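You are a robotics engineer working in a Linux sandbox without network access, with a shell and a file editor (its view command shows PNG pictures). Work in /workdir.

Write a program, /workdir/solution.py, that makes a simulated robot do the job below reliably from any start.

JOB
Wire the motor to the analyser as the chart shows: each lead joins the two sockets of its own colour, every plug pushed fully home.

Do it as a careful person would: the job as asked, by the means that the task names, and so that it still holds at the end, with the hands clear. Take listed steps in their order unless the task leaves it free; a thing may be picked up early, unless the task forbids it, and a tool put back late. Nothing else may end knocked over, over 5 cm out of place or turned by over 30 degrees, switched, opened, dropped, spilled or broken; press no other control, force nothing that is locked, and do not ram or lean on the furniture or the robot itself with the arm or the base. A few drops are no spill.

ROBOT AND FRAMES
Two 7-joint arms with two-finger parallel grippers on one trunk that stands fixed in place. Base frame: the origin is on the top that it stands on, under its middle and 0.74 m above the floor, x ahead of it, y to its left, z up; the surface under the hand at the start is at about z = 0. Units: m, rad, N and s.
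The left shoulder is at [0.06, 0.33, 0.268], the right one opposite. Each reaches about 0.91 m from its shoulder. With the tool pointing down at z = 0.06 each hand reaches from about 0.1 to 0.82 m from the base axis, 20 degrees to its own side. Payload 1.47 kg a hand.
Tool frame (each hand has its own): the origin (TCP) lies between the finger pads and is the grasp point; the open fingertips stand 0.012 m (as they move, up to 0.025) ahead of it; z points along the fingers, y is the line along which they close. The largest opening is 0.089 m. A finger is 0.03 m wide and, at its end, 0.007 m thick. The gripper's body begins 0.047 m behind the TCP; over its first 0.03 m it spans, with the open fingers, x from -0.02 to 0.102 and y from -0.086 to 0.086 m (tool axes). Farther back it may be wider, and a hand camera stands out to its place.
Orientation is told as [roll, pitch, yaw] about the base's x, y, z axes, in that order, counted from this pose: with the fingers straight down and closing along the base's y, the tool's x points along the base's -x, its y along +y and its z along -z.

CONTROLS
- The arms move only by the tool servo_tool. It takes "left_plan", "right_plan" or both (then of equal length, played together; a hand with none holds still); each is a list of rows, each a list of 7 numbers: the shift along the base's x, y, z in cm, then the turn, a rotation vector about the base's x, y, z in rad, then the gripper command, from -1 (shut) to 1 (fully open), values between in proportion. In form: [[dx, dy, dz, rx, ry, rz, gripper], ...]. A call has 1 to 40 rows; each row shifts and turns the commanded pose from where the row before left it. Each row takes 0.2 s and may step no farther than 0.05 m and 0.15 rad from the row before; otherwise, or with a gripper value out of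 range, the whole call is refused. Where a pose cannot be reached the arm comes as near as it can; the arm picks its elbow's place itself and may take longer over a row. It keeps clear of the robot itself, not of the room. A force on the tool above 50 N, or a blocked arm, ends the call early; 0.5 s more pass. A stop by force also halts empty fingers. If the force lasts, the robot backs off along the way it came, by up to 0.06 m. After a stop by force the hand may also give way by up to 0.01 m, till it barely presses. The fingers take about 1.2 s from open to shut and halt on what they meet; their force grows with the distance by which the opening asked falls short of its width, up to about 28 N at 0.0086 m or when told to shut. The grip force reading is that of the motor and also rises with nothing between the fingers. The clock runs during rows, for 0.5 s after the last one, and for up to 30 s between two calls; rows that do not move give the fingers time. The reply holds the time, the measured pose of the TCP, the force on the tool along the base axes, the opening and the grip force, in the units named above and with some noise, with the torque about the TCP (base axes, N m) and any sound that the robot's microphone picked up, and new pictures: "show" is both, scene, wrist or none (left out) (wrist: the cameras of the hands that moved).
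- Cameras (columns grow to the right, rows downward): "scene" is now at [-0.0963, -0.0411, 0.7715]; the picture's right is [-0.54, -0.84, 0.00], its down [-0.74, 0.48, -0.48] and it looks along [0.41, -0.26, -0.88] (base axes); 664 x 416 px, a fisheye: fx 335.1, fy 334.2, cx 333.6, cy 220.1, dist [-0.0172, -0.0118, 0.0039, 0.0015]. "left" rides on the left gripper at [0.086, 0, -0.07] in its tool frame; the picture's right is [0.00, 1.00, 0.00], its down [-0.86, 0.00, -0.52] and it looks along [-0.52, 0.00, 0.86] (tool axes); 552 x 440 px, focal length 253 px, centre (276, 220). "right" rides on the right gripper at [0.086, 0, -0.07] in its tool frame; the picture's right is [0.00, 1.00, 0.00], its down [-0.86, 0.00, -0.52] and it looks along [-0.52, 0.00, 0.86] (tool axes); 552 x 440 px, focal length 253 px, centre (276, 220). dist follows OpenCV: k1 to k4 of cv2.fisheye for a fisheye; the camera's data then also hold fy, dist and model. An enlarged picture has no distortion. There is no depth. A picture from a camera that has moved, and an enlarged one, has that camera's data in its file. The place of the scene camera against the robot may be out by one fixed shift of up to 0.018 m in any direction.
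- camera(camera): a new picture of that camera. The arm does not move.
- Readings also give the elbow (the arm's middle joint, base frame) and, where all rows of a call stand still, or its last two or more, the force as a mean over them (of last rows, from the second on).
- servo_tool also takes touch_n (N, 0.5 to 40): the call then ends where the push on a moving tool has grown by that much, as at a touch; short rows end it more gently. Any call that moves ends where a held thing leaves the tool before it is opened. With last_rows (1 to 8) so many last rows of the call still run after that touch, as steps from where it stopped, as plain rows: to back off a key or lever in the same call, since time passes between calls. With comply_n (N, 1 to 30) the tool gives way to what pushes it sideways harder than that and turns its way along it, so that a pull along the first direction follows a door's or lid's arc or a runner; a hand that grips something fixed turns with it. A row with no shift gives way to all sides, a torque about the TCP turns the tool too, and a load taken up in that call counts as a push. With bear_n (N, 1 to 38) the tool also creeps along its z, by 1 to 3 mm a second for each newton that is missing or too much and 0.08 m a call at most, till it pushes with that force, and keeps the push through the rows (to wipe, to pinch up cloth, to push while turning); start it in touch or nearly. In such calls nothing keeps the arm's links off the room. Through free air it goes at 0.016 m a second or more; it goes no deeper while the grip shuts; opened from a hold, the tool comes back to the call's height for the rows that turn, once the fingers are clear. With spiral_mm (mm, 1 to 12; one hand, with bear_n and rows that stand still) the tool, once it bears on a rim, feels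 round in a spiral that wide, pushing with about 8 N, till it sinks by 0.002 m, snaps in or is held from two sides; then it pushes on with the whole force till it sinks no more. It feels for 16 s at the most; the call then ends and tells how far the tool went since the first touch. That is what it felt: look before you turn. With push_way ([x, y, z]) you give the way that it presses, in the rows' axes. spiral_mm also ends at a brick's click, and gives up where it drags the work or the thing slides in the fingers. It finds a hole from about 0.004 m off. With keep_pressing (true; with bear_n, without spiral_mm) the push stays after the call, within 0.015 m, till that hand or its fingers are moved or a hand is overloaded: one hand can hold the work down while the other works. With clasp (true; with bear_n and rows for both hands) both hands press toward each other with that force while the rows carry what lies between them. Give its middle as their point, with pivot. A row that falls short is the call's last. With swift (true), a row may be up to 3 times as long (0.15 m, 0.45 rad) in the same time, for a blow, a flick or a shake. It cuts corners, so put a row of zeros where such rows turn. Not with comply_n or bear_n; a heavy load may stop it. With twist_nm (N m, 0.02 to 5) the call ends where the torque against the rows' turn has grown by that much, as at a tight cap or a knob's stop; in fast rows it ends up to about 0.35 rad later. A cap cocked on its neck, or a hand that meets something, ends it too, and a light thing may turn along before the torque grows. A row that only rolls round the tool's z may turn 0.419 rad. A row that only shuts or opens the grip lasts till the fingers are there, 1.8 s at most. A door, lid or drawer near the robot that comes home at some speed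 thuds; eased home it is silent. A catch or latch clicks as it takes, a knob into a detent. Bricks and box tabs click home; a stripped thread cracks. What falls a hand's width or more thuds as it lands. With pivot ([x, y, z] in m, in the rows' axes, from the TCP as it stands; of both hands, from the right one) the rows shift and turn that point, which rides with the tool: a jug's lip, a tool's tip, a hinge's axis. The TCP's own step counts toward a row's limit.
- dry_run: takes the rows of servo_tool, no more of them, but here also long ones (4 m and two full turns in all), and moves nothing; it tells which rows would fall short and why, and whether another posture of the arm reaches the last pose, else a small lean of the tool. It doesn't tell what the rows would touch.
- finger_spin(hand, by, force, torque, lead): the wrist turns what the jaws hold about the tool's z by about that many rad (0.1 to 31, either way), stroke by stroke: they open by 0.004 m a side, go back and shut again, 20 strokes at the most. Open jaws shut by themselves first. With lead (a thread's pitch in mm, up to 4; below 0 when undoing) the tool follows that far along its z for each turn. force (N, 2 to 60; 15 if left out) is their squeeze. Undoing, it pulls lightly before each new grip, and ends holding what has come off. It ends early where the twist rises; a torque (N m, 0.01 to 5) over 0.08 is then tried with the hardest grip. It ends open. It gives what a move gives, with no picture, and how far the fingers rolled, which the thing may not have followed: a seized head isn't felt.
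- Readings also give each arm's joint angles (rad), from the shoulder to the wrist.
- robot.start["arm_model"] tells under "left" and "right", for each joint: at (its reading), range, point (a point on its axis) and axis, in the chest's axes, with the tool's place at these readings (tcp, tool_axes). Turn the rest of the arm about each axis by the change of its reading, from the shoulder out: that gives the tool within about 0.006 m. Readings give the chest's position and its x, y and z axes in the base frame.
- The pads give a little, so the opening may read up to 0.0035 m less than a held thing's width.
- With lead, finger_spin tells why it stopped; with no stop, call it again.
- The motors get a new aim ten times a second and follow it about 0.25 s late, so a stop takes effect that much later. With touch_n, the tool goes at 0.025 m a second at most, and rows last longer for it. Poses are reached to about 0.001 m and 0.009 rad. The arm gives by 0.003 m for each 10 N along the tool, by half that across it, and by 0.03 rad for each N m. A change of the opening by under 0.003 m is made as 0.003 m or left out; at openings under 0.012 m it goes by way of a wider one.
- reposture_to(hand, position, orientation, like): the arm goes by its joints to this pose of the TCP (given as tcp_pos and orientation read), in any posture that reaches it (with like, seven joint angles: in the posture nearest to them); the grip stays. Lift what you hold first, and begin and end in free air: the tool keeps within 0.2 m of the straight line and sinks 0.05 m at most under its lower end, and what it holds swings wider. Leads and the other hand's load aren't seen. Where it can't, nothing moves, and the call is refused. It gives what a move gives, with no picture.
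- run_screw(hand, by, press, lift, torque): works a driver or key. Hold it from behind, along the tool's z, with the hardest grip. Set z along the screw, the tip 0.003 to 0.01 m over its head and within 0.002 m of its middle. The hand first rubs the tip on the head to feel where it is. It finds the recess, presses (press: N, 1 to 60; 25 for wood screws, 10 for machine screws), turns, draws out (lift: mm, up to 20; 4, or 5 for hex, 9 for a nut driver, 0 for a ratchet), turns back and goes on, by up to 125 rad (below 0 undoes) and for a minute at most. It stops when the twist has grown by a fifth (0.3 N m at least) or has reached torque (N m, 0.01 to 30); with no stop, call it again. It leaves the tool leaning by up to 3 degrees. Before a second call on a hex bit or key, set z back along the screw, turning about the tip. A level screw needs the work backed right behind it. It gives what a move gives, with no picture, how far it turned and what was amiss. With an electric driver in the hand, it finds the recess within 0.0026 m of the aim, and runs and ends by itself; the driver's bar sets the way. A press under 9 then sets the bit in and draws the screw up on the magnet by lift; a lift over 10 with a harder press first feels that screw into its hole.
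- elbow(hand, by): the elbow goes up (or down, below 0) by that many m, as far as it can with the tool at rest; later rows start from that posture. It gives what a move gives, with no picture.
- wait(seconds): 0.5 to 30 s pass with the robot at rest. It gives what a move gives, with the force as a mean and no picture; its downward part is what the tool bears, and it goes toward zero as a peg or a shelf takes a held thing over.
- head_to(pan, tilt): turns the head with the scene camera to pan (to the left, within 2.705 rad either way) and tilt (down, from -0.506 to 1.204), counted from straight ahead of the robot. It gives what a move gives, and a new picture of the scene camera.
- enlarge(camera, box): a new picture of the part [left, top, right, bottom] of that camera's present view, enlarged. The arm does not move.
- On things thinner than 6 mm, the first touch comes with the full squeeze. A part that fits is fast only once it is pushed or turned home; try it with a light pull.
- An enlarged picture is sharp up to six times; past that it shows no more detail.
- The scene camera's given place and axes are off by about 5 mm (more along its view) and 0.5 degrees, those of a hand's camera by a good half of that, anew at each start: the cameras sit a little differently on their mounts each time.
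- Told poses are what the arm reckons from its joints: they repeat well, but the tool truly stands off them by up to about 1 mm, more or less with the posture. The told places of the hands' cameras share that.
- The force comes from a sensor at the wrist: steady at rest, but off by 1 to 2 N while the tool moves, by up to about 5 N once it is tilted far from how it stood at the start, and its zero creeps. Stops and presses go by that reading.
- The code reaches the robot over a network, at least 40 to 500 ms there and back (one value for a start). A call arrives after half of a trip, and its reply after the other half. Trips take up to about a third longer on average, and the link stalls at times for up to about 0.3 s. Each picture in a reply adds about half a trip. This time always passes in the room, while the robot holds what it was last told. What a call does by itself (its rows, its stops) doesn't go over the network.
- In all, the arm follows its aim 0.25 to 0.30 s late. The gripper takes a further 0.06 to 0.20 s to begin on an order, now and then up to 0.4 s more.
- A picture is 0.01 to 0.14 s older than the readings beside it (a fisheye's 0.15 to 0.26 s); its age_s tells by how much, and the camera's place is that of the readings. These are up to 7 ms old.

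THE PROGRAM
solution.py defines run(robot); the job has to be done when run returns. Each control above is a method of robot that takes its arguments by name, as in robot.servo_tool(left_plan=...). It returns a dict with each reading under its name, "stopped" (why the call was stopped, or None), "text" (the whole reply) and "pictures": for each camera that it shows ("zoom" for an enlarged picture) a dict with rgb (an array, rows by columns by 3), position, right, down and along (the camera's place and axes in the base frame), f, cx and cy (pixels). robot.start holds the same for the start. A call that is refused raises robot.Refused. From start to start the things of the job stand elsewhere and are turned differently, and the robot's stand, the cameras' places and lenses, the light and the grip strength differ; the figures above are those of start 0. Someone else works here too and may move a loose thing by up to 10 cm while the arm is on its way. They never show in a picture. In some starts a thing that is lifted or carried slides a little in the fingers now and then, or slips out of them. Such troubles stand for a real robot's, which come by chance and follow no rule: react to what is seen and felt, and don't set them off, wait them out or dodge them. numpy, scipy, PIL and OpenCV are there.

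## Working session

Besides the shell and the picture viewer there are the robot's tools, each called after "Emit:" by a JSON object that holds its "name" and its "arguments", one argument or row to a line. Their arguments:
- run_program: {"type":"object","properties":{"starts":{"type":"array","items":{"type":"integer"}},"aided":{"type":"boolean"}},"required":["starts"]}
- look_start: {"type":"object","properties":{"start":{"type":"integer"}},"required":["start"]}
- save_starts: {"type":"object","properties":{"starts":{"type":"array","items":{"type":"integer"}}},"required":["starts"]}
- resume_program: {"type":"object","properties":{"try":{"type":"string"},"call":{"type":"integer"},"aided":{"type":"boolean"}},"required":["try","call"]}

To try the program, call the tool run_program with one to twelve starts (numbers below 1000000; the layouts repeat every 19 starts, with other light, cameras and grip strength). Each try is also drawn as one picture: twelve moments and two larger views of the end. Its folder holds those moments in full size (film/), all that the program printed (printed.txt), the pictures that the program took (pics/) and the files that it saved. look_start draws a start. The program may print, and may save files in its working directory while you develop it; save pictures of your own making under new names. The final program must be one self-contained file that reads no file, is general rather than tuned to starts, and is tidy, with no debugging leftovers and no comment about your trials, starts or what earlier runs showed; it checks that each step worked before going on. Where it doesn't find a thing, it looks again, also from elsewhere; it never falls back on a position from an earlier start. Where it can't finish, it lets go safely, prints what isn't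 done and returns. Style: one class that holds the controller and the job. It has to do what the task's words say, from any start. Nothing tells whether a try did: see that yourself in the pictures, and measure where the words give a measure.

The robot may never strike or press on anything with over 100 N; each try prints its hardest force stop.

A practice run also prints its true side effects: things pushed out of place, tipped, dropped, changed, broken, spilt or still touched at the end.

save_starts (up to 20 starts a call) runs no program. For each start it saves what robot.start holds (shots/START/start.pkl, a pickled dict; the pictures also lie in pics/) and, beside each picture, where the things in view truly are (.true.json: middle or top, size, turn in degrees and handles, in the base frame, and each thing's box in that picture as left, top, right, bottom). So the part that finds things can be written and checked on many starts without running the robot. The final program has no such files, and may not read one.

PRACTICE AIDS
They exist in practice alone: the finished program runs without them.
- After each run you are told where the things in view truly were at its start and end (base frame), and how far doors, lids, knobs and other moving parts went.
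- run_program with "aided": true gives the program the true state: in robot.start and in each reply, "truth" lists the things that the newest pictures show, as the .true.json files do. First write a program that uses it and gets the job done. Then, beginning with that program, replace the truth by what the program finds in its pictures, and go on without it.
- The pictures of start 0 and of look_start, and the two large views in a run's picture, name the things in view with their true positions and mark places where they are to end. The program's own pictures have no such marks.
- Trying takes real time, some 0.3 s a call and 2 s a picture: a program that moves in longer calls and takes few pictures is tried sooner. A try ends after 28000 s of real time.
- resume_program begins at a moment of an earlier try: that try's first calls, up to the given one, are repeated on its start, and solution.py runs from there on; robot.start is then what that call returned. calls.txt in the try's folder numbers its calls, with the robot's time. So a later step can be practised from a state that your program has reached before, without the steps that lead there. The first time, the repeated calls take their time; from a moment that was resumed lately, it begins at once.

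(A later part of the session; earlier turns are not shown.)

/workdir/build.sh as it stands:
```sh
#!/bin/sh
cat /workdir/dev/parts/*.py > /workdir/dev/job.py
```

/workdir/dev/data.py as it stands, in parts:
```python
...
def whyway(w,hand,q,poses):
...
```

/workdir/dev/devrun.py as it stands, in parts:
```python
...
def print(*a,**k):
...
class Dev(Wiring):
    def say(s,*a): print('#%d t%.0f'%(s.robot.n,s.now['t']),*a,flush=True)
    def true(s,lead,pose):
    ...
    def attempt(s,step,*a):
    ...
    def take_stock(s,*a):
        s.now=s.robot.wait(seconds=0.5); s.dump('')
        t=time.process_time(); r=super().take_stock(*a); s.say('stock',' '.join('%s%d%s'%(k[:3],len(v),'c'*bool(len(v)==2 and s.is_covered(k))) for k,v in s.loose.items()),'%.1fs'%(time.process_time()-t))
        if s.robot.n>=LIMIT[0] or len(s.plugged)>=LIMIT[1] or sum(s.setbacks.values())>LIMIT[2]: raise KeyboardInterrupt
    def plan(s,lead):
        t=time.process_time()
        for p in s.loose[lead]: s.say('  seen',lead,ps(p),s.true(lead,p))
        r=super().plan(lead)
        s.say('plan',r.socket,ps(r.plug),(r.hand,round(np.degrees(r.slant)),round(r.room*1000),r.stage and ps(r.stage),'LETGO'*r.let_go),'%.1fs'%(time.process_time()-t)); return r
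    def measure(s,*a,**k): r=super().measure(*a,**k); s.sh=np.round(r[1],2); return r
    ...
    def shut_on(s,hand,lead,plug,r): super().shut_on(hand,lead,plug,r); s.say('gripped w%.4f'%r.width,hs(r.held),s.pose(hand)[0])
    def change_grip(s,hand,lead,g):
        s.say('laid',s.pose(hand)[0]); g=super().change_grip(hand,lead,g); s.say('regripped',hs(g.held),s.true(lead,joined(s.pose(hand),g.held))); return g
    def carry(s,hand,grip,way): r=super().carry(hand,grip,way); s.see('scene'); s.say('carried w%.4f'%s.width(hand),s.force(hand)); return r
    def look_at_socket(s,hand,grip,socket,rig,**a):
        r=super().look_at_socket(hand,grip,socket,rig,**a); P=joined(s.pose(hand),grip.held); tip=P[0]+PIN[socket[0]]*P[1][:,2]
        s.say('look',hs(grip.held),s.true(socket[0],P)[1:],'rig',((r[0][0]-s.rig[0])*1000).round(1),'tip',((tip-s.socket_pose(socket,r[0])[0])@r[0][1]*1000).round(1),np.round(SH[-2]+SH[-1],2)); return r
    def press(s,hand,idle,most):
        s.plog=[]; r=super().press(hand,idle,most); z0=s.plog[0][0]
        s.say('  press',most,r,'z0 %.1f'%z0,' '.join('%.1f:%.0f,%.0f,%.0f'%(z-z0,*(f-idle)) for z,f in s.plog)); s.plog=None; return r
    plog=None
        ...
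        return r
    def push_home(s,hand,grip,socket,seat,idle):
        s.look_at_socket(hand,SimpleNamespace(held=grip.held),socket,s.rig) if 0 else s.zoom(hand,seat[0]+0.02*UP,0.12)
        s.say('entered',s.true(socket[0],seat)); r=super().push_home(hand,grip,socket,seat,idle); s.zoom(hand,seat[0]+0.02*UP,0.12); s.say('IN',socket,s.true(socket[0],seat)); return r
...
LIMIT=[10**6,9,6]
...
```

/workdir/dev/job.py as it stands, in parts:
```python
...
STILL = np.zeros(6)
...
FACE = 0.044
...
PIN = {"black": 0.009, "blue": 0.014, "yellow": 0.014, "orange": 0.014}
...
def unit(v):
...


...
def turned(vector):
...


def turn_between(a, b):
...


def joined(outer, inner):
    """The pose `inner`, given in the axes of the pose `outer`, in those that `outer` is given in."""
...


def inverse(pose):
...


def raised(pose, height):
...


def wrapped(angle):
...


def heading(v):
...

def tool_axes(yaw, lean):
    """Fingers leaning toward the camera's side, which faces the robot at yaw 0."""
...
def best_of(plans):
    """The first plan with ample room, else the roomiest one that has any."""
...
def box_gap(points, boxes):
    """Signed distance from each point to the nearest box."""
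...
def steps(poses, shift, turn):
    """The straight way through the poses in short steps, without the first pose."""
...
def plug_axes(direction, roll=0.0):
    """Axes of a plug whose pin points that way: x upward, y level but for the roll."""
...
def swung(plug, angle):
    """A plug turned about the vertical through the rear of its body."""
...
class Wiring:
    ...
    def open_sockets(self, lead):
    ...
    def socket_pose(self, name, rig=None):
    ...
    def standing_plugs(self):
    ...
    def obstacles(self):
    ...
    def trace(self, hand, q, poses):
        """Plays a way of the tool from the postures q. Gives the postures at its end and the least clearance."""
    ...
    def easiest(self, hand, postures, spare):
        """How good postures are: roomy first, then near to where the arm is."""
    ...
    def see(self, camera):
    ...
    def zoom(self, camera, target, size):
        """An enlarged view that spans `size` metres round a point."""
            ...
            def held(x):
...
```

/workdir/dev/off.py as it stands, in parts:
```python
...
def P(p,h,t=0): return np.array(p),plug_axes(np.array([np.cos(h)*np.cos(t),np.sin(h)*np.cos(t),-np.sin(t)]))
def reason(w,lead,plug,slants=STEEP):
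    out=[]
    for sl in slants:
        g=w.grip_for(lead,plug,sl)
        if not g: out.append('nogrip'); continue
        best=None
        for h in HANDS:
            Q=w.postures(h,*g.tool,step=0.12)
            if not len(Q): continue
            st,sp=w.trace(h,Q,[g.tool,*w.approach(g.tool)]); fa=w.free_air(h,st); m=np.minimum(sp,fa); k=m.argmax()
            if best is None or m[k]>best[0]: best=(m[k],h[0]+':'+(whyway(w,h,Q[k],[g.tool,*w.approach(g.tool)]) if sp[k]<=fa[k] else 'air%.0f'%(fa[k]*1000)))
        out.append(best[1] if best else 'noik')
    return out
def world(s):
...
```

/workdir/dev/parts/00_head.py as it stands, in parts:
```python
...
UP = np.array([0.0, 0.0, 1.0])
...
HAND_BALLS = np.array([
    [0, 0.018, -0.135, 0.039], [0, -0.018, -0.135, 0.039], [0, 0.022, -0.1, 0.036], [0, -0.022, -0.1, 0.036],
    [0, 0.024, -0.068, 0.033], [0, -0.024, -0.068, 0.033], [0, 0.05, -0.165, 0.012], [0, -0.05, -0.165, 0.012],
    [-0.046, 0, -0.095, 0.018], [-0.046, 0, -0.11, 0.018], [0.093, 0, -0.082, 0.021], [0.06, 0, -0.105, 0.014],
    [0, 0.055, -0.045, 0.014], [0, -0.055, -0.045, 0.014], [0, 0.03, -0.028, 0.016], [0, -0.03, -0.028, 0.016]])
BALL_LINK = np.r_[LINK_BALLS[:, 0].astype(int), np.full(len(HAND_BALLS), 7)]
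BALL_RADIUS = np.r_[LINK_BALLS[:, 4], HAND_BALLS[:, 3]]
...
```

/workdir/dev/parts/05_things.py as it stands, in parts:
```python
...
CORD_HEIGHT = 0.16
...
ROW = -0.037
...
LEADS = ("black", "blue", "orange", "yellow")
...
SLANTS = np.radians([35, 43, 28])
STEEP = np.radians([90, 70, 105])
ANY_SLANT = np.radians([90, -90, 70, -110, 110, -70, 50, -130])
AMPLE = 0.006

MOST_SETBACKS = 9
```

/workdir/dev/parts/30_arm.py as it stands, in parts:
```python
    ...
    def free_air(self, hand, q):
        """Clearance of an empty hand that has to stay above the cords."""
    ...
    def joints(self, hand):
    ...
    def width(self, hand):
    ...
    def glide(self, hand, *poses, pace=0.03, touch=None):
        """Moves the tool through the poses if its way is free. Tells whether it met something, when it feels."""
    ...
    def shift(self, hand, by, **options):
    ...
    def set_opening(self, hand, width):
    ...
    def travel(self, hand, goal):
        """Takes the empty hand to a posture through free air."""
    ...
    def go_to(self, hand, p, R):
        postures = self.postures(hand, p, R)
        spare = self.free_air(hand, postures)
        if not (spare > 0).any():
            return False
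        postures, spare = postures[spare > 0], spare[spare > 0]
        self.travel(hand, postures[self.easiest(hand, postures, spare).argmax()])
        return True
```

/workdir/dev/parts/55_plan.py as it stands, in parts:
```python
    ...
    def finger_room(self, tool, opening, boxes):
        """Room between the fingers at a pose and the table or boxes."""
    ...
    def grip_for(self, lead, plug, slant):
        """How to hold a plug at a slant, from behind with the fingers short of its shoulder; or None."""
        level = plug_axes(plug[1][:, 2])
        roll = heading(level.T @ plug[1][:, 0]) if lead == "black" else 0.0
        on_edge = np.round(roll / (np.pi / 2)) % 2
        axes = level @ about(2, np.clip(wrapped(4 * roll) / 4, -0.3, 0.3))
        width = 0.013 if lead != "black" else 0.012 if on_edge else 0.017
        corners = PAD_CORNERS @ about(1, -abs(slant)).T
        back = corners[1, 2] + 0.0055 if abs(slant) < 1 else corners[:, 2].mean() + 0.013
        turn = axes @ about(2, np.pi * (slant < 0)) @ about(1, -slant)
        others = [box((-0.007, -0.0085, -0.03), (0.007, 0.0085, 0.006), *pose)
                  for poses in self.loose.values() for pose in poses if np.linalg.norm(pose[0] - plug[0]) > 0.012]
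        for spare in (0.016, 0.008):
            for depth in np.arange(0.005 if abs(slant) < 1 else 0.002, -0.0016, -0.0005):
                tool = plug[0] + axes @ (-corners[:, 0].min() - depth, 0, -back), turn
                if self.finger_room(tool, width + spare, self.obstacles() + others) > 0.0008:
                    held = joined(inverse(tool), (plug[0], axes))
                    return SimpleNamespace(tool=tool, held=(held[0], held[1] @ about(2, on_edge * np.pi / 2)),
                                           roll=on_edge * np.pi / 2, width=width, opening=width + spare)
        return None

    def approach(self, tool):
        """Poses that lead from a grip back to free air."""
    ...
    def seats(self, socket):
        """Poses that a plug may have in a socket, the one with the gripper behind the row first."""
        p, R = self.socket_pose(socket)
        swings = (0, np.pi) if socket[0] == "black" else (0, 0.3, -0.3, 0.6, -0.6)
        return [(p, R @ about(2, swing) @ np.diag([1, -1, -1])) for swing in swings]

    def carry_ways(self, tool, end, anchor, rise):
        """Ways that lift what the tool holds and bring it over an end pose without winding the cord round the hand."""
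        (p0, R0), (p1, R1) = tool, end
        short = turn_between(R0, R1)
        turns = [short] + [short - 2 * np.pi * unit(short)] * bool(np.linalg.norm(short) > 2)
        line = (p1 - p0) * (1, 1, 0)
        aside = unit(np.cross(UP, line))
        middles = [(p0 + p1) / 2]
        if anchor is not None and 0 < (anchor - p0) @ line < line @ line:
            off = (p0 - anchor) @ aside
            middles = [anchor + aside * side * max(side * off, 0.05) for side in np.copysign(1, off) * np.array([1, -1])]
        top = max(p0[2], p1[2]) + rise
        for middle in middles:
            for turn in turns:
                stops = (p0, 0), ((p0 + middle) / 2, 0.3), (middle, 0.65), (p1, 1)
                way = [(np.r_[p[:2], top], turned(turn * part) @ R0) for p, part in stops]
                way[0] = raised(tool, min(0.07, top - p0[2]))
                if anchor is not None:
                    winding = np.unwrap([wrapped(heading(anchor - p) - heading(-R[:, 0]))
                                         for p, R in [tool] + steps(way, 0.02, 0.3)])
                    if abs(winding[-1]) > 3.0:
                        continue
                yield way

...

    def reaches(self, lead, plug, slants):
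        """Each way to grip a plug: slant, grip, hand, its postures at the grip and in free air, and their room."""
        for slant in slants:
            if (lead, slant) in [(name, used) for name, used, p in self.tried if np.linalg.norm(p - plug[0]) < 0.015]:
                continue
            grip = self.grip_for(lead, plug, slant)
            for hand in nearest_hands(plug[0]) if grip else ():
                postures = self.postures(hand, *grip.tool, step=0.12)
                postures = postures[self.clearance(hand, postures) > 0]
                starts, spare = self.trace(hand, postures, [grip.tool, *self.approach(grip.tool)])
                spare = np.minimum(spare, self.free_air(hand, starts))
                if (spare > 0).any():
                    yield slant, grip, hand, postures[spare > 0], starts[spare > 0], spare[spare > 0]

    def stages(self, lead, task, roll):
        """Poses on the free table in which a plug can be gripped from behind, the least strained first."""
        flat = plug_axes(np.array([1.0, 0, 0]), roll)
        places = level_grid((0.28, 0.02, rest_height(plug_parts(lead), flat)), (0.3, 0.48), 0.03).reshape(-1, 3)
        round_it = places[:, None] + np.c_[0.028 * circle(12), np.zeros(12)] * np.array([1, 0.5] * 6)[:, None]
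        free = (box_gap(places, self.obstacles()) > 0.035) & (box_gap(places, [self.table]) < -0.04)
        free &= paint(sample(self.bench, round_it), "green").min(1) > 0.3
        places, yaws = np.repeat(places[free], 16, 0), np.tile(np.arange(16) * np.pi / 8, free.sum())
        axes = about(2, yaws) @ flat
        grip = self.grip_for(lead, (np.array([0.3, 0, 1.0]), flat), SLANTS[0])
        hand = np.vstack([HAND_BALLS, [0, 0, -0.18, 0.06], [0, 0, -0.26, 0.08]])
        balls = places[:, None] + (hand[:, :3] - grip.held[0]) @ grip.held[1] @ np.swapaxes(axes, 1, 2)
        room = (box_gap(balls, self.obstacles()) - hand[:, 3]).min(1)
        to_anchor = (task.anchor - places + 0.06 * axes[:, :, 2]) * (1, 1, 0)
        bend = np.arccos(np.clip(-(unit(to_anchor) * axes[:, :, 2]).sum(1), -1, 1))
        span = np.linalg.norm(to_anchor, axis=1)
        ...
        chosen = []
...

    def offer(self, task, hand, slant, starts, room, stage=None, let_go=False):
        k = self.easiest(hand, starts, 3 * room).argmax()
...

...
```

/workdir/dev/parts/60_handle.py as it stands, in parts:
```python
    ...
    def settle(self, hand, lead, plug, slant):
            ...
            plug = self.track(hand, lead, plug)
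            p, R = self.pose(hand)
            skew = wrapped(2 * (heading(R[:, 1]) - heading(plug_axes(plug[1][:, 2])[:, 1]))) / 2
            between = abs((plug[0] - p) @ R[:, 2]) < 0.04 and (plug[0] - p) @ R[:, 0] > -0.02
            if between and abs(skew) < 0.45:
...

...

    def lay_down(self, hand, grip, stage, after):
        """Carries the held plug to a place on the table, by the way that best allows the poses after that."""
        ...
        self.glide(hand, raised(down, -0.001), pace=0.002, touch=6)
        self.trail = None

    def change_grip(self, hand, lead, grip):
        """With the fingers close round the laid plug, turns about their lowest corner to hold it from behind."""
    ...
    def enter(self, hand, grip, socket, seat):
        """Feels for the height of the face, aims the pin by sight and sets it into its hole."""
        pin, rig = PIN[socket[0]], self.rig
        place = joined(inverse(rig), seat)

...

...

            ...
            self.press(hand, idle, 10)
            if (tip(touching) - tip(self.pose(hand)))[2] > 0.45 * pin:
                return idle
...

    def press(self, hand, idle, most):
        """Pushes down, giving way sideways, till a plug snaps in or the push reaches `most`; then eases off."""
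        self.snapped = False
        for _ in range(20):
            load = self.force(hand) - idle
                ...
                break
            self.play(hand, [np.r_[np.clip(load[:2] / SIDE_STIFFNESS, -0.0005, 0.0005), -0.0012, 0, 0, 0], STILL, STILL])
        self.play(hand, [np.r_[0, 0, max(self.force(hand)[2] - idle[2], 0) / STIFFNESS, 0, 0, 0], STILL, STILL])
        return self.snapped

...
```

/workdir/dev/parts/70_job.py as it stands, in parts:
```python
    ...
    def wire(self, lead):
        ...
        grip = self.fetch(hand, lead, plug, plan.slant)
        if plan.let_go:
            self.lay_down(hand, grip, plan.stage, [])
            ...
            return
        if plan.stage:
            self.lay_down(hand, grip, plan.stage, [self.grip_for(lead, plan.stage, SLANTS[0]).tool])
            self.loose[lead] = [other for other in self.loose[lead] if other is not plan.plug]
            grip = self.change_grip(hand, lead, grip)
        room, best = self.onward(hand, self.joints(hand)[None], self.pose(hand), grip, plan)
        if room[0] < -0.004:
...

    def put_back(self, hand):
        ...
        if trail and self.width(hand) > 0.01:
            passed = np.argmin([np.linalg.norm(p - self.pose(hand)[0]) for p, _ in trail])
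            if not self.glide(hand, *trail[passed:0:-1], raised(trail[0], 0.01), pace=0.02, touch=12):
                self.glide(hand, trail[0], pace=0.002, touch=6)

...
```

View /workdir/tmp/m.png

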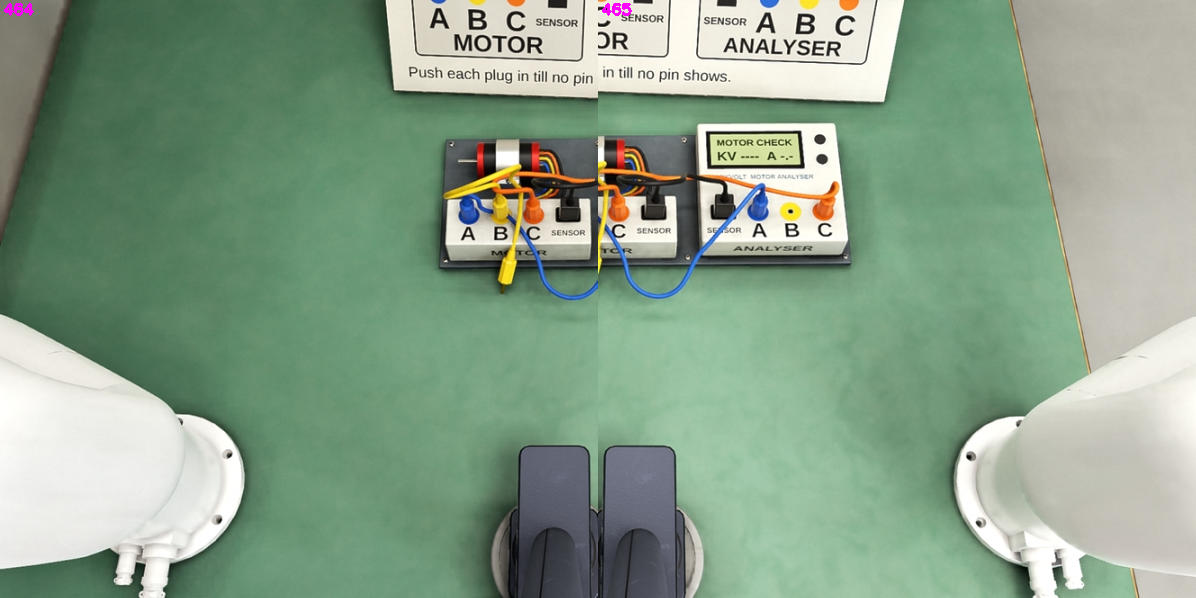

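```bash
cd /workdir; cp -r dev/parts tmp/parts_v1; python3 - <<'E'
import re
p='dev/parts/55_plan.py'; s=open(p).read()
a=s.index('    def carry_ways'); b=s.index('    def reaches')
s=s[:a]+'''    def hand_room(self, p, R, boxes):
        """Room between boxes and the gripper with its wrist, for arrays of poses."""
        return (box_gap(p[..., None, :] + BULK[:, :3] @ np.swapaxes(R, -1, -2), boxes) - BULK[:, 3]).min(-1)

    def lane(self, seat, grip):
        """Poses that lead from over a socket backward and up. Come in by them, the hand pushes arched cords aside."""
        p, R = over = raised(joined(seat, inverse(grip.held)), 0.03)
        tip, upright = seat[0] + 0.016 * UP, turned(0.5 * seat[1][:, 1])
        places = tip + upright @ (p - tip) + np.arange(0.03, 0.125, 0.01)[:, None] * seat[1][:, 0]
        entry = places[max((self.hand_room(places, upright @ R, self.room) > 0.015).sum() - 1, 0)], upright @ R
        return [over, entry, raised(entry, 0.09)]

    def ways_by(self, tool, middle, end):
        """Ways that lift the tool and take it by a point to an end pose, turning one way round or the other."""
        (p0, R0), (p1, R1) = tool, end
        short = turn_between(R0, R1)
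        for turn in [short] + [short - 2 * np.pi * unit(short)] * bool(np.linalg.norm(short) > 2):
            stops = (p0 + 0.07 * UP, 0), (np.r_[(p0 + middle)[:2] / 2, middle[2]], 0.3), (middle, 0.65), (p1, 1)
            yield [(p, turned(turn * part) @ R0) for p, part in stops]

    def carry_ways(self, tool, end, task):
        """Ways round the end of the row or high over it that do not wind the cord round the hand."""
        origin, axes = self.rig
        (x0, y0, _), (x1, y1, _), (_, anchor, _) = (np.array([tool[0], end[0], task.anchor]) - origin) @ axes
        side = np.sign(anchor if task.tied else self.sockets[task.socket])
        straight = y0 + (y1 - y0) * np.clip((ROW - x0) / max(x1 - x0, 0.01), 0.2, 0.8)
        last = max(side * self.sockets[socket] for socket in self.plugged + [task.socket])
        for y, z in ((side * max(side * straight, last + 0.1), 0.16), (anchor - 0.1 * side if task.tied else straight, 0.26)):
            for way in self.ways_by(tool, origin + axes @ (ROW, y, z), end):
                winding = np.unwrap([wrapped(heading(task.anchor - p) - heading(-R[:, 0]))
                                     for p, R in [tool] + steps(way, 0.02, 0.3)])
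                if abs(winding[-1]) < 2.6:
                    yield way

    def onward(self, hand, postures, tool, grip, task):
        """For postures that hold a plug, the most room on a way to the socket; and the best of those ways."""
        room, best = np.full(len(postures), -1.0), None
        for seat in self.seats(task.socket):
            end = joined(seat, inverse(grip.held))
            if self.finger_room(end, grip.width + 0.003, self.standing_plugs()) < -0.001:
                continue
            lane = self.lane(seat, grip)
            for way in self.carry_ways(tool, lane[-1], task):
                spare = self.trace(hand, postures, [tool, *way, *lane[1::-1], end])[1]
                if spare.max() > room.max() + 0.002:
                    room, best = spare, (way + lane[1::-1], seat)
                if room.max() > AMPLE:
                    return room, best
        return room, best

'''+s[b:]
s=s.replace('''        swings = (0, np.pi) if socket[0] == "black" else (0, 0.3, -0.3, 0.6, -0.6)
''','''        swings = (0,) if socket[0] == "black" else (0, 0.3, -0.3, 0.6, -0.6)
''').replace('"""Poses that a plug may have in a socket, the one with the gripper behind the row first."""','"""Poses that a plug may have in a socket, with the gripper behind the row."""')
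s=s.replace('''        hand = np.vstack([HAND_BALLS, [0, 0, -0.18, 0.06], [0, 0, -0.26, 0.08]])
        balls = places[:, None] + (hand[:, :3] - grip.held[0]) @ grip.held[1] @ np.swapaxes(axes, 1, 2)
        room = (box_gap(balls, self.obstacles()) - hand[:, 3]).min(1)
''','''        room = self.hand_room(*joined((places, axes), inverse(grip.held)), self.obstacles())
''')
a=s.index('    def offer')
s=s[:a]+'''    def offer(self, task, hand, slant, starts, room, stage=None):
        k = self.easiest(hand, starts, 3 * room).argmax()
        return SimpleNamespace(**vars(task), hand=hand, slant=slant, start=starts[k], room=room[k], stage=stage)

    def direct_plans(self, lead, task, plug):
        """Plans that take a plug from behind and bring it straight to its socket."""
        for slant, grip, hand, postures, starts, spare in self.reaches(lead, plug, SLANTS):
            yield self.offer(task, hand, slant, starts, np.minimum(spare, self.onward(hand, postures, grip.tool, grip, task)[0]))

    def staging_ways(self, tool, grip, stage):
        """Ways that lay a held plug on the table, each with the poses by which the hand then leaves."""
        down = joined((stage[0], plug_axes(stage[1][:, 2], grip.roll)), inverse(grip.held))
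        middle = np.r_[(tool[0] + down[0])[:2] / 2, max(tool[0][2], down[0][2]) + 0.07]
        return [([*way, down], self.approach(down)) for way in self.ways_by(tool, middle, raised(down, 0.07))]

    def staged_plans(self, lead, task):
        """Plans that take a plug by any grip and lay it where it can be taken from behind, even if it swings a little."""
        options = list(islice(self.reaches(lead, task.plug, ANY_SLANT), 4))
        for stage in islice(self.stages(lead, task, options[0][1].roll), 25) if options else ():
            if all(best_of(self.direct_plans(lead, task, swung(stage, angle))) for angle in (0, -0.3, 0.3)):
                for slant, grip, hand, postures, starts, spare in options:
                    for way, after in self.staging_ways(grip.tool, grip, stage):
                        room = self.trace(hand, postures, [grip.tool, *way, *after])[1]
                        yield self.offer(task, hand, slant, starts, np.minimum(room, spare), stage)

    def tries_at(self, lead, plug):
        """The slants with which a plug has been tried where it lies now."""
        return [slant for name, slant, p in self.tried if name == lead and np.linalg.norm(p - plug[0]) < 0.015]

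    def tasks(self, lead):
        """What may be done next with a lead: which plug goes to which socket, and where its cord is held back."""
        def side(plug):
            return (plug[0] - self.rig[0]) @ self.rig[1][:, 1]

        plugs, sockets = self.loose[lead], self.open_sockets(lead)
        socket = sockets[0 if sum(map(side, plugs)) > 0 else -1]
        tied = [self.socket_pose(other)[0] for other in self.plugged if other[0] == lead]
        anchor = np.mean(tied or [p - 0.1 * R[:, 2] for p, R in plugs], 0)
        return [SimpleNamespace(plug=plug, socket=socket, anchor=anchor, tied=bool(tied))
                for plug in sorted(plugs, key=lambda plug: (len(self.tries_at(lead, plug)), abs(side(plug))))]

    def plan(self, lead):
        """The simplest way to get on with a lead."""
        tasks = self.tasks(lead)
        for plans in [self.direct_plans(lead, task, task.plug) for task in tasks] + [self.staged_plans(lead, task) for task in tasks]:
            plan = best_of(plans)
            if plan:
                return plan
        raise RuntimeError("the %s plug cannot be reached" % lead)
'''
s=s.replace('''            if (lead, slant) in [(name, used) for name, used, p in self.tried if np.linalg.norm(p - plug[0]) < 0.015]:
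                continue
            grip = self.grip_for(lead, plug, slant)
''','''            grip = None if slant in self.tries_at(lead, plug) else self.grip_for(lead, plug, slant)
''')
open(p,'w').write(s)
p='dev/parts/00_head.py'; s=open(p).read()
s=s.replace('''BALL_LINK = ''','''BULK = np.vstack([HAND_BALLS, [0, 0, -0.18, 0.055], [0, 0, -0.26, 0.065]])
BALL_LINK = ''')
open(p,'w').write(s)
p='dev/parts/05_things.py'; s=open(p).read()
s=s.replace('STEEP = np.radians([90, 70, 105])\n','')
open(p,'w').write(s)
E
./build.sh; sed -i 's/slants=STEEP/slants=SLANTS/' dev/off.py
cat > tmp/t12.py <<'E'
import sys; sys.path.insert(0,"dev"); from off import *
for s in map(int,sys.argv[1:]):
    w=world(s); out=[]; t=time.time()
    for lead in LEADS:
        try:
            r=w.plan(lead); o=' %s%s%s%.0f/%.0f'%('io'[r.plug is not w.tasks(lead)[0].plug],r.hand[0],'S' if r.stage else 'D',np.degrees(r.slant),r.room*1000)
        except RuntimeError: o=' ---%s'%[(p[0][:2].round(2),reason(w,lead,p)) for p in w.loose[lead]]
        out.append(lead[:3]+o)
    print(s,' | '.join(out),'%.0fs'%(time.time()-t),flush=True)
E
python3 tmp/t12.py $(seq 0 18)
```

```text
0 bla irD35/5 | blu irS90/10 | ora ilD43/4 | yel ilD28/1 3s
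1 bla irD35/12 | blu orD35/12 | ora ilD35/8 | yel ilD35/12 0s
2 bla irS90/10 | blu orD43/3 | ora ilS90/10 | yel ilD35/12 3s
3 bla irD35/12 | blu irD35/12 | ora ---[(array([0.34, 0.26]), ['r:air-156', 'l:air-156', 'l:air-157']), (array([0.31, 0.22]), ['r:air-156', 'l:air-156', 'l:air-157'])] | yel ---[(array([0.33, 0.41]), ['l:air12', 'l:air12', 'l:wall6:-0@1.0']), (array([0.33, 0.37]), ['l:air12', 'l:air12', 'l:wall6:-6@1.0'])] 30s
4 bla irD35/12 | blu irD43/5 | ora olD35/12 | yel ilD35/12 1s
5 bla irD35/12 | blu irS-90/10 | ora olS90/1 | yel ilS70/10 16s
6 bla irD35/12 | blu irD35/9 | ora ilD35/12 | yel ilS70/10 7s
7 bla irD35/12 | blu orS70/10 | ora ---[(array([0.13, 0.25]), ['l:air12', 'l:air12', 'r:table7:5@0.0']), (array([0.12, 0.21]), ['r:rig7:-16@0.0', 'l:rig7:-10@0.0', 'l:rig7:-19@0.0'])] | yel ---[(array([0.21, 0.37]), ['l:wall6:-4@1.0', 'l:wall6:5@1.0', 'l:wall6:-10@1.0']), (array([0.22, 0.33]), ['l:air12', 'l:air12', 'l:table7:5@0.0'])] 39s
8 bla irS-90/10 | blu orD43/0 | ora olS90/10 | yel ilS90/10 20s
9 bla irD35/12 | blu irD43/10 | ora ilS90/10 | yel ilD35/9 1s
10 bla irD43/4 | blu orD43/7 | ora olD43/9 | yel ilD28/5 2s
11 bla irD43/5 | blu irS90/8 | ora ilD43/9 | yel ilD43/12 2s
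12 bla irD35/12 | blu irS90/10 | ora ilD35/12 | yel ilD28/5 2s
13 bla irD35/12 | blu irD35/11 | ora olD35/12 | yel ilD35/12 0s
14 bla irD35/12 | blu irS70/7 | ora ilS70/10 | yel ilD35/7 4s
15 bla irD35/8 | blu irD43/2 | ora ilS90/10 | yel ---[(array([0.23, 0.36]), ['l:air12', 'l:air12', 'l:table7:5@0.0']), (array([0.23, 0.31]), ['l:air12', 'l:air12', 'l:table7:5@0.0'])] 20s
16 bla irD35/12 | blu orD43/6 | ora ilD43/6 | yel ilS70/7 5s
17 bla irD35/12 | blu irD43/12 | ora ilD43/1 | yel ilD28/3 2s
18 bla irD35/12 | blu orD43/6 | ora ilD43/0 | yel ilD35/10 1s
```

```bash
cd /workdir; cat >> dev/off.py <<'E'

def explain(w,lead,task,plug=None,slants=SLANTS[:1],seats=1):
    plug=plug or task.plug; out=[]
    for slant,grip,hand,postures,starts,spare in w.reaches(lead,plug,slants):
        for seat in w.seats(task.socket)[:seats]:
            end=joined(seat,inverse(grip.held)); lane=w.lane(seat,grip); o=[]
            for way in w.carry_ways(grip.tool,lane[-1],task):
                poses=[grip.tool,*way,*lane[1::-1],end]; sp=w.trace(hand,postures,poses)[1]
                R=[whyway(w,hand,q,poses) for q in postures[np.argsort(-sp)[:1]]] if sp.max()>-0.03 else [max((whyway(w,hand,q,poses) for q in postures[::2]),key=lambda t:float(t.split('@')[1]))]
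                o.append(R[0])
            out.append('%s%d %s'%(hand[0],len(postures),' '.join(o)))
    return ' | '.join(out)
E
cat > tmp/t31.py <<'E'
import sys; sys.path.insert(0,"dev"); from off import *
for s in map(int,sys.argv[1:]):
    w=world(s)
    for lead in LEADS:
        for task in w.tasks(lead):
            if not best_of(w.direct_plans(lead,task,task.plug)):
                e=explain(w,lead,task)
                if e: print(s,lead[:3],task.plug[0][:2].round(2),round(np.degrees(heading(task.plug[1][:,2]))),w.socket_pose(task.socket)[0][:2].round(2),e)
E
python3 tmp/t31.py 0 2 3 5 6 7 8 14 15 16
```

```text
0 yel [0.2 0.3] 165 [0.34 0.04] l8 q7:-50@0.3 q7:-37@0.3 | r21 jump:-385@0.3 arm:-57@0.3
3 yel [0.33 0.37] -172 [0.21 0.11] l8 q7:-37@0.2 q7:-39@0.3
3 yel [0.33 0.41] -172 [0.21 0.11] l6 q7:-42@0.3 q7:-35@0.3
6 yel [0.12 0.2 ] -163 [0.22 0.02] l16 q7:-50@0.7 post3:-32@0.7 | r16 q7:-45@0.4 q7:-42@0.4
6 yel [0.11 0.24] -163 [0.22 0.02] l15 q6:-29@1.0 q7:-62@0.7
7 ora [0.13 0.25] 174 [0.16 0.06] l7 q7:-68@0.7 q7:-65@0.7 | r12 q7:-45@0.4 jump:-84@0.4
7 yel [0.22 0.33] -161 [0.16 0.09] l13 q7:-41@0.5 q2:-30@0.6
8 yel [0.3  0.29] 162 [0.16 0.06] l12 q7:-40@0.3 q7:-35@0.4
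15 yel [0.23 0.31] -178 [0.26 0.06] l6 q7:-51@0.3 q7:-44@0.3
15 yel [0.23 0.36] -178 [0.26 0.06] l17 q2:-34@0.4 q6:-41@0.7
16 yel [0.19 0.32] 162 [0.26 0.11] l6 q7:-31@0.3 q7:-40@0.4 | r17 q7:-41@0.3 q4:-52@0.3
16 yel [0.2  0.36] 162 [0.26 0.11] l18 q7:-43@0.4 q7:-31@0.5
```

```bash
cd /workdir; python3 - <<'E'
p='dev/parts/55_plan.py'; s=open(p).read()
a=s.index('    def carry_ways'); b=s.index('    def onward')
s=s[:a]+'''    def carry_ways(self, tool, end, task):
        """Ways to the back of the row that do not wind the cord round the hand: low ones that turn the
        hand with the cord, then high ones that turn it either way while the cord hangs below it."""
        origin, axes = self.rig
        (x0, y0, _), (x1, y1, _), (_, anchor, _) = (np.array([tool[0], end[0], task.anchor]) - origin) @ axes
        side = np.sign(anchor if task.tied else self.sockets[task.socket])
        straight = y0 + (y1 - y0) * np.clip((ROW - x0) / max(x1 - x0, 0.01), 0.2, 0.8)
        last = max(side * self.sockets[socket] for socket in self.plugged + [task.socket])
        corner = origin + axes @ (ROW, side * max(side * straight, last + 0.1), CORD_HEIGHT)
        for way in self.ways_by(tool, corner, end):
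            winding = np.unwrap([wrapped(heading(task.anchor - p) - heading(-R[:, 0]))
                                 for p, R in [tool] + steps(way, 0.02, 0.3)])
            if abs(winding[-1]) < 2.6:
                yield way
        high = np.r_[(0.75 * task.anchor + 0.25 * tool[0])[:2], HANGING_HEIGHT]
        first, final = heading(-tool[1][:, 0]), heading(-end[1][:, 0])
        short = wrapped(final - first)
        for turn in (short, short - np.copysign(2 * np.pi, short)):
            spin = [(high, tool_axes(first + part * turn, 0)) for part in np.linspace(0, 1, 4)]
            yield [raised(tool, 0.07), *spin, *[(corner, end[1])] * (not task.tied), end]

'''+s[b:]
open(p,'w').write(s)
p='dev/parts/05_things.py'; s=open(p).read()
s=s.replace('AMPLE = 0.006\n','AMPLE = 0.006\nHANGING_HEIGHT = 0.3\n')
open(p,'w').write(s)
E
./build.sh; python3 tmp/t12.py $(seq 0 18)
```

```text
0 bla irD35/5 | blu irS90/10 | ora ilD43/4 | yel ilD35/7 4s
1 bla irD35/12 | blu orD35/12 | ora ilD35/8 | yel ilD35/12 0s
2 bla irS90/10 | blu orD43/3 | ora ilS90/10 | yel ilD35/12 3s
3 bla irD35/12 | blu irD35/12 | ora ilS90/0 | yel ilD43/9 19s
4 bla irD35/12 | blu irD43/5 | ora olD35/12 | yel ilD35/12 1s
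5 bla irD35/12 | blu irS90/10 | ora ilS-90/3 | yel ilS70/10 13s
6 bla irD35/12 | blu irD35/9 | ora ilD35/12 | yel ilS70/10 13s
7 bla irD35/12 | blu orS70/10 | ora orD43/9 | yel ilS-90/10 17s
8 bla irS-90/10 | blu orD43/0 | ora orD43/1 | yel ilD43/0 3s
9 bla irD35/12 | blu irD43/10 | ora ilS90/10 | yel ilD35/9 1s
10 bla irD43/4 | blu orD43/7 | ora olD43/9 | yel ilD35/12 1s
11 bla irD43/1 | blu irS90/8 | ora irD35/9 | yel ilD43/12 2s
12 bla irD35/12 | blu irS90/10 | ora ilD35/12 | yel ilD28/5 3s
13 bla irD35/12 | blu irD35/12 | ora olD35/12 | yel ilD35/12 0s
14 bla irD35/12 | blu irS70/7 | ora ilS70/10 | yel ilD35/7 7s
15 bla irD35/8 | blu irD43/2 | ora ilS90/10 | yel ilD35/7 3s
16 bla irD35/12 | blu orD43/6 | ora irD35/8 | yel ilD43/4 2s
17 bla irD35/12 | blu irD43/12 | ora ilD43/1 | yel ilD28/3 4s
18 bla irD35/12 | blu orD43/6 | ora ilD43/0 | yel ilD35/10 2s
```

```bash
cd /workdir; python3 - <<'E'
def sub(p,*pairs):
    p='dev/parts/'+p if not p.startswith('dev') else p
    s=open(p).read()
    for a,b in pairs:
        if isinstance(a,tuple):
            i=s.index(a[0]); j=s.index(a[1],i) if a[1] else len(s); s=s[:i]+b+s[j:]
        else:
            assert s.count(a)==1,(p,a,s.count(a)); s=s.replace(a,b)
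    open(p,'w').write(s)
import inspect
open('dev/ed.py','w').write('''def sub(p,*pairs):
    p='/workdir/dev/parts/'+p if not p.startswith('dev') else '/workdir/'+p
    s=open(p).read()
    for a,b in pairs:
        if isinstance(a,tuple):
            i=s.index(a[0]); j=s.index(a[1],i) if a[1] else len(s); s=s[:i]+b+s[j:]
        else:
            assert s.count(a)==1,(p,a,s.count(a)); s=s.replace(a,b)
    open(p,'w').write(s)
''')
sub('55_plan.py',
(('    def lane','    def ways_by'),'''    def lane(self, tool):
        """Poses that lead from a socket backward and up. Coming in by them, the hand pushes arched cords aside."""
        p, R = over = raised(tool, 0.03)
        tips, upright = p + 0.03 * R[:, 2], turned(0.5 * R[:, 1])
        places = tips + upright @ (p - tips) + np.arange(0.03, 0.125, 0.01)[:, None] * unit(R[:, 0] * (1, 1, 0))
        entry = places[max((self.hand_room(places, upright @ R, self.room) > 0.015).sum() - 1, 0)], upright @ R
        return [over, entry, raised(entry, 0.09)]

'''),
('self.lane(seat, grip)','self.lane(end)'),
('''                if self.finger_room(tool, width + spare, self.obstacles() + others) > 0.0008:
''','''                if min(self.finger_room(pose, width + spare, self.obstacles() + others)
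                       for pose in (tool, self.approach(tool)[0])) > 0.0008:
'''))
sub('60_handle.py',
(('    def lay_down','    def look_at_socket'),'''    def lay_down(self, hand, grip, stage):
        """Carries the held plug to a place on the table."""
        tool = self.pose(hand)
        (*way, down), _ = max(self.staging_ways(tool, grip, stage),
                              key=lambda ways: self.trace(hand, self.joints(hand), [tool, *ways[0], *ways[1]])[1][0])
        self.carry(hand, grip, [*way, raised(down, 0.012)])
        self.glide(hand, raised(down, -0.001), pace=0.002, touch=6)
        self.trail = None

'''),
('> 0.45 * pin:','> pin - 0.0065:'),
('''        self.snapped = False
        for _ in range(20):''','''        for _ in range(20):'''),
('''        pin, rig = PIN[socket[0]], self.rig
''','''        pin, rig, self.snapped = PIN[socket[0]], self.rig, False
'''),
(('    def push_home',None),'''    def push_home(self, hand, grip, socket, idle):
        """Lets the entered plug right itself, grips it farther from the face and pushes till it snaps in."""
        for deeper, higher in ((0.009, 0.005), (0.004, 0.004)):
            if not self.snapped:
                self.set_opening(hand, grip.width + 0.006)
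                self.shift(hand, higher * UP - deeper * unit(self.pose(hand)[1][:, 0] * (1, 1, 0)), pace=0.004)
                self.set_opening(hand, 0.0)
                if abs(self.width(hand) - grip.width) > 0.002:
                    break
                self.press(hand, idle, 30)
        if not self.snapped:
            raise RuntimeError("the %s plug does not go home" % socket[0])
        self.trail = None
        self.set_opening(hand, grip.width + 0.006)

    def withdraw(self, hand):
        """Takes the empty hand back up to free air, by another way if it meets something on the first."""
        p, R = tool = self.pose(hand)
        if self.free_air(hand, self.joints(hand)) < 0:
            ways = [self.lane(tool)] * bool(R[2, 0] < -0.3)
            ways += [self.approach(tool), [raised(tool, max(CORD_HEIGHT + 0.04 - p[2], 0.03))]]
            ways.sort(key=lambda way: -min(self.trace(hand, self.joints(hand), [tool, *way])[1][0], -0.004))
            if self.glide(hand, *ways[0], pace=0.02, touch=8):
                self.glide(hand, raised(self.pose(hand), -0.01), raised(tool, 0.02), pace=0.01)
                self.glide(hand, ways[1][-1], pace=0.01)
'''),
('''0, 0, 0], STILL, STILL])
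        return self.snapped
''','''0, 0, 0], STILL, STILL])
'''))
sub('70_job.py',
(('        if plan.let_go:','        room, best'),'''        if plan.stage:
            self.lay_down(hand, grip, plan.stage)
            self.setbacks[lead] += 1
            return
'''),
('''        self.trail = None
        self.push_home(hand, grip, plan.socket, seat, idle)
''','''        self.push_home(hand, grip, plan.socket, idle)
'''),
('''            passed = np.argmin([np.linalg.norm(p - self.pose(hand)[0]) for p, _ in trail])
''','''            p, R = self.pose(hand)
            passed = np.argmin([np.linalg.norm(np.r_[there - p, 0.1 * turn_between(R, axes)]) for there, axes in trail])
'''))
sub('30_arm.py',
('''        self.travel(hand, postures[self.easiest(hand, postures, spare).argmax()])
        return True''','''        return self.attempt(self.travel, hand, postures[self.easiest(hand, postures, spare).argmax()])'''))
sub('dev/devrun.py',
(("    def change_grip","    def carry"),'''    def glide(s,hand,*poses,**o):
        try: return super().glide(hand,*poses,**o)
        except RuntimeError as e:
            if 'not free' in str(e):
                import data; s.say('  blocked',data.whyway(s,hand,s.joints(hand),[s.pose(hand),*poses]),s.joints(hand).round(2))
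            raise
    def withdraw(s,hand):
        n=s.robot.n; super().withdraw(hand)
        if s.robot.n>n: s.say('withdrawn')
'''),
(",'LETGO'*r.let_go",""),
("r=super().carry(hand,grip,way); s.see('scene'); s.say('carried w%.4f'%s.width(hand),","r=super().carry(hand,grip,way); s.see('scene'); s.say('carried','HIGH'*any(abs(p[2]-HANGING_HEIGHT)<1e-6 for p,_ in way),'w%.4f'%s.width(hand),"),
("s.say('  press',most,r,","s.say('  press',most,s.snapped,"),
(("    def push_home","SH=[]"),'''    def push_home(s,hand,grip,socket,idle):
        seat=s.seats(socket)[0]; super().push_home(hand,grip,socket,idle); s.zoom(hand,seat[0]+0.02*UP,0.12); s.say('IN',socket,s.true(socket[0],seat))
'''),
("        if s.robot.n>=LIMIT[0]","""        if s.plugged:
            for y in (0.08,-0.08): s.zoom('scene',s.rig[0]+s.rig[1]@(ROW,y,FACE+0.02),0.15)
        if s.robot.n>=LIMIT[0]"""))
sub('dev/off.py',('lane=w.lane(seat,grip)','lane=w.lane(end)'))
E
./build.sh; python3 tmp/t12.py 0 1 2; cat solution.py
```

```text
0 bla irD35/5 | blu irS90/10 | ora ilD43/4 | yel ilD35/7 5s
1 bla irD35/12 | blu orD35/12 | ora ilD35/8 | yel ilD35/12 0s
2 bla irS90/10 | blu orD43/3 | ora ilS90/10 | yel ilD35/12 5s
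import sys; sys.path.insert(0,'/workdir/dev')
import devrun
def run(robot): devrun.go(robot)
```

Emit:
{"name": "run_program", "arguments": {
  "starts": [38,39,51],
  "aided": true
}}

```text
start 38: the program ran to its end; ended at 1394 s after 662 calls; force stops 0; side effects: none; picture: runs/024_start38/film.png
truly, at the start (base frame, m): blue phase lead middle [0.315, -0.232, 0.004]; blue phase plug middle [0.255, -0.146, 0.006], turned 81.0 degrees; blue phase plug middle [0.248, -0.187, 0.006], turned 81.0 degrees; yellow phase lead middle [0.308, 0.246, 0.003]; yellow phase plug middle [0.211, 0.294, 0.006], turned 75.0 degrees; yellow phase plug middle [0.2, 0.253, 0.006], turned 75.0 degrees; orange phase lead middle [0.301, 0.138, 0.003]; orange phase plug middle [0.194, 0.155, 0.006], turned 92.0 degrees; orange phase plug middle [0.196, 0.113, 0.006], turned 92.0 degrees; sensor lead middle [0.254, -0.234, 0.003]; sensor plug middle [0.153, -0.196, 0.006], turned 102.0 degrees; sensor plug middle [0.161, -0.237, 0.006], turned 102.0 degrees; motor test rig middle [0.375, -0.053, 0.027], turned -91.0 degrees; wiring chart middle [0.613, -0.073, 0.133], turned -101.0 degrees
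truly, at the end (base frame, m): blue phase lead middle [0.257, -0.106, 0.101]; blue phase plug middle [0.338, -0.116, 0.054], turned -48.0 degrees; blue phase plug middle [0.258, -0.122, 0.018], turned -27.0 degrees; yellow phase lead middle [0.302, -0.056, 0.092]; yellow phase plug middle [0.341, 0.042, 0.054], turned -69.0 degrees; yellow phase plug middle [0.337, -0.146, 0.054], turned 2.0 degrees; orange phase lead middle [0.286, -0.079, 0.085]; orange phase plug middle [0.337, -0.176, 0.054], turned -128.0 degrees; orange phase plug middle [0.34, 0.012, 0.054], turned -83.0 degrees; sensor lead middle [0.283, -0.072, 0.097]; sensor plug middle [0.34, -0.02, 0.057], turned 89.0 degrees; sensor plug middle [0.338, -0.083, 0.058], turned -91.0 degrees; wiring chart middle [0.613, -0.073, 0.133], turned -101.0 degrees

start 39: the program ran to its end; ended at 1441 s after 668 calls; force stops 0; side effects: none; picture: runs/024_start39/film.png
truly, at the start (base frame, m): blue phase lead middle [0.3, -0.241, 0.003]; blue phase plug middle [0.193, -0.224, 0.006], turned 92.0 degrees; blue phase plug middle [0.195, -0.266, 0.006], turned 92.0 degrees; yellow phase lead middle [0.217, 0.189, 0.008]; yellow phase plug middle [0.109, 0.165, 0.006], turned 123.0 degrees; yellow phase plug middle [0.132, 0.13, 0.006], turned 123.0 degrees; orange phase lead middle [0.308, 0.182, 0.003]; orange phase plug middle [0.206, 0.218, 0.006], turned 82.0 degrees; orange phase plug middle [0.2, 0.177, 0.006], turned 82.0 degrees; sensor lead middle [0.301, -0.387, 0.003]; sensor plug middle [0.204, -0.344, 0.006], turned 77.0 degrees; sensor plug middle [0.195, -0.385, 0.006], turned 77.0 degrees; wiring chart middle [0.56, -0.043, 0.133], turned -92.0 degrees;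 motor test rig middle [0.341, -0.043, 0.027], turned -89.0 degrees
truly, at the end (base frame, m): blue phase lead middle [0.242, -0.152, 0.038]; blue phase plug middle [0.305, -0.107, 0.054], turned -89.0 degrees; blue phase plug middle [0.12, -0.161, 0.007], turned -120.0 degrees; yellow phase lead middle [0.253, -0.039, 0.084]; yellow phase plug middle [0.306, -0.137, 0.054], turned -141.0 degrees; orange phase lead middle [0.316, -0.074, 0.105]; orange phase plug middle [0.306, -0.167, 0.055], turned -177.0 degrees; orange phase plug middle [0.304, 0.021, 0.054], turned -91.0 degrees; sensor lead middle [0.321, -0.193, 0.032]; sensor plug middle [0.26, -0.098, 0.017], turned 15.0 degrees; sensor plug middle [0.227, -0.276, 0.006], turned 118.0 degrees

start 51: the program ran to its end; ended at 2088 s after 1060 calls; force stops 0; side effects: none; picture: runs/024_start51/film.png
truly, at the start (base frame, m): blue phase lead middle [0.265, -0.204, 0.005]; blue phase plug middle [0.156, -0.189, 0.006], turned 112.0 degrees; blue phase plug middle [0.171, -0.228, 0.006], turned 112.0 degrees; yellow phase lead middle [0.298, 0.301, 0.003]; yellow phase plug middle [0.193, 0.276, 0.006], turned 114.0 degrees; yellow phase plug middle [0.21, 0.238, 0.006], turned 114.0 degrees; orange phase lead middle [0.336, 0.165, 0.003]; orange phase plug middle [0.228, 0.169, 0.006], turned 99.0 degrees; orange phase plug middle [0.235, 0.127, 0.006], turned 99.0 degrees; sensor lead middle [0.269, -0.254, 0.003]; sensor plug middle [0.169, -0.288, 0.006], turned 120.0 degrees; sensor plug middle [0.189, -0.324, 0.006], turned 120.0 degrees; motor test rig middle [0.39, -0.04, 0.027], turned -83.0 degrees; wiring chart middle [0.641, -0.013, 0.133], turned -96.0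 degrees
truly, at the end (base frame, m): blue phase lead middle [0.316, -0.017, 0.089]; blue phase plug middle [0.362, -0.109, 0.054], turned -81.0 degrees; yellow phase lead middle [0.367, -0.045, 0.124]; yellow phase plug middle [0.366, -0.138, 0.058], turned -143.0 degrees; yellow phase plug middle [0.342, 0.048, 0.055], turned -85.0 degrees; orange phase lead middle [0.324, -0.079, 0.115]; orange phase plug middle [0.345, 0.018, 0.055], turned -79.0 degrees; orange phase plug middle [0.369, -0.168, 0.054], turned -43.0 degrees; sensor lead middle [0.319, -0.153, 0.077]; sensor plug middle [0.358, -0.078, 0.057], turned -85.0 degrees; sensor plug middle [0.19, -0.191, 0.015], turned 156.0 degrees
```

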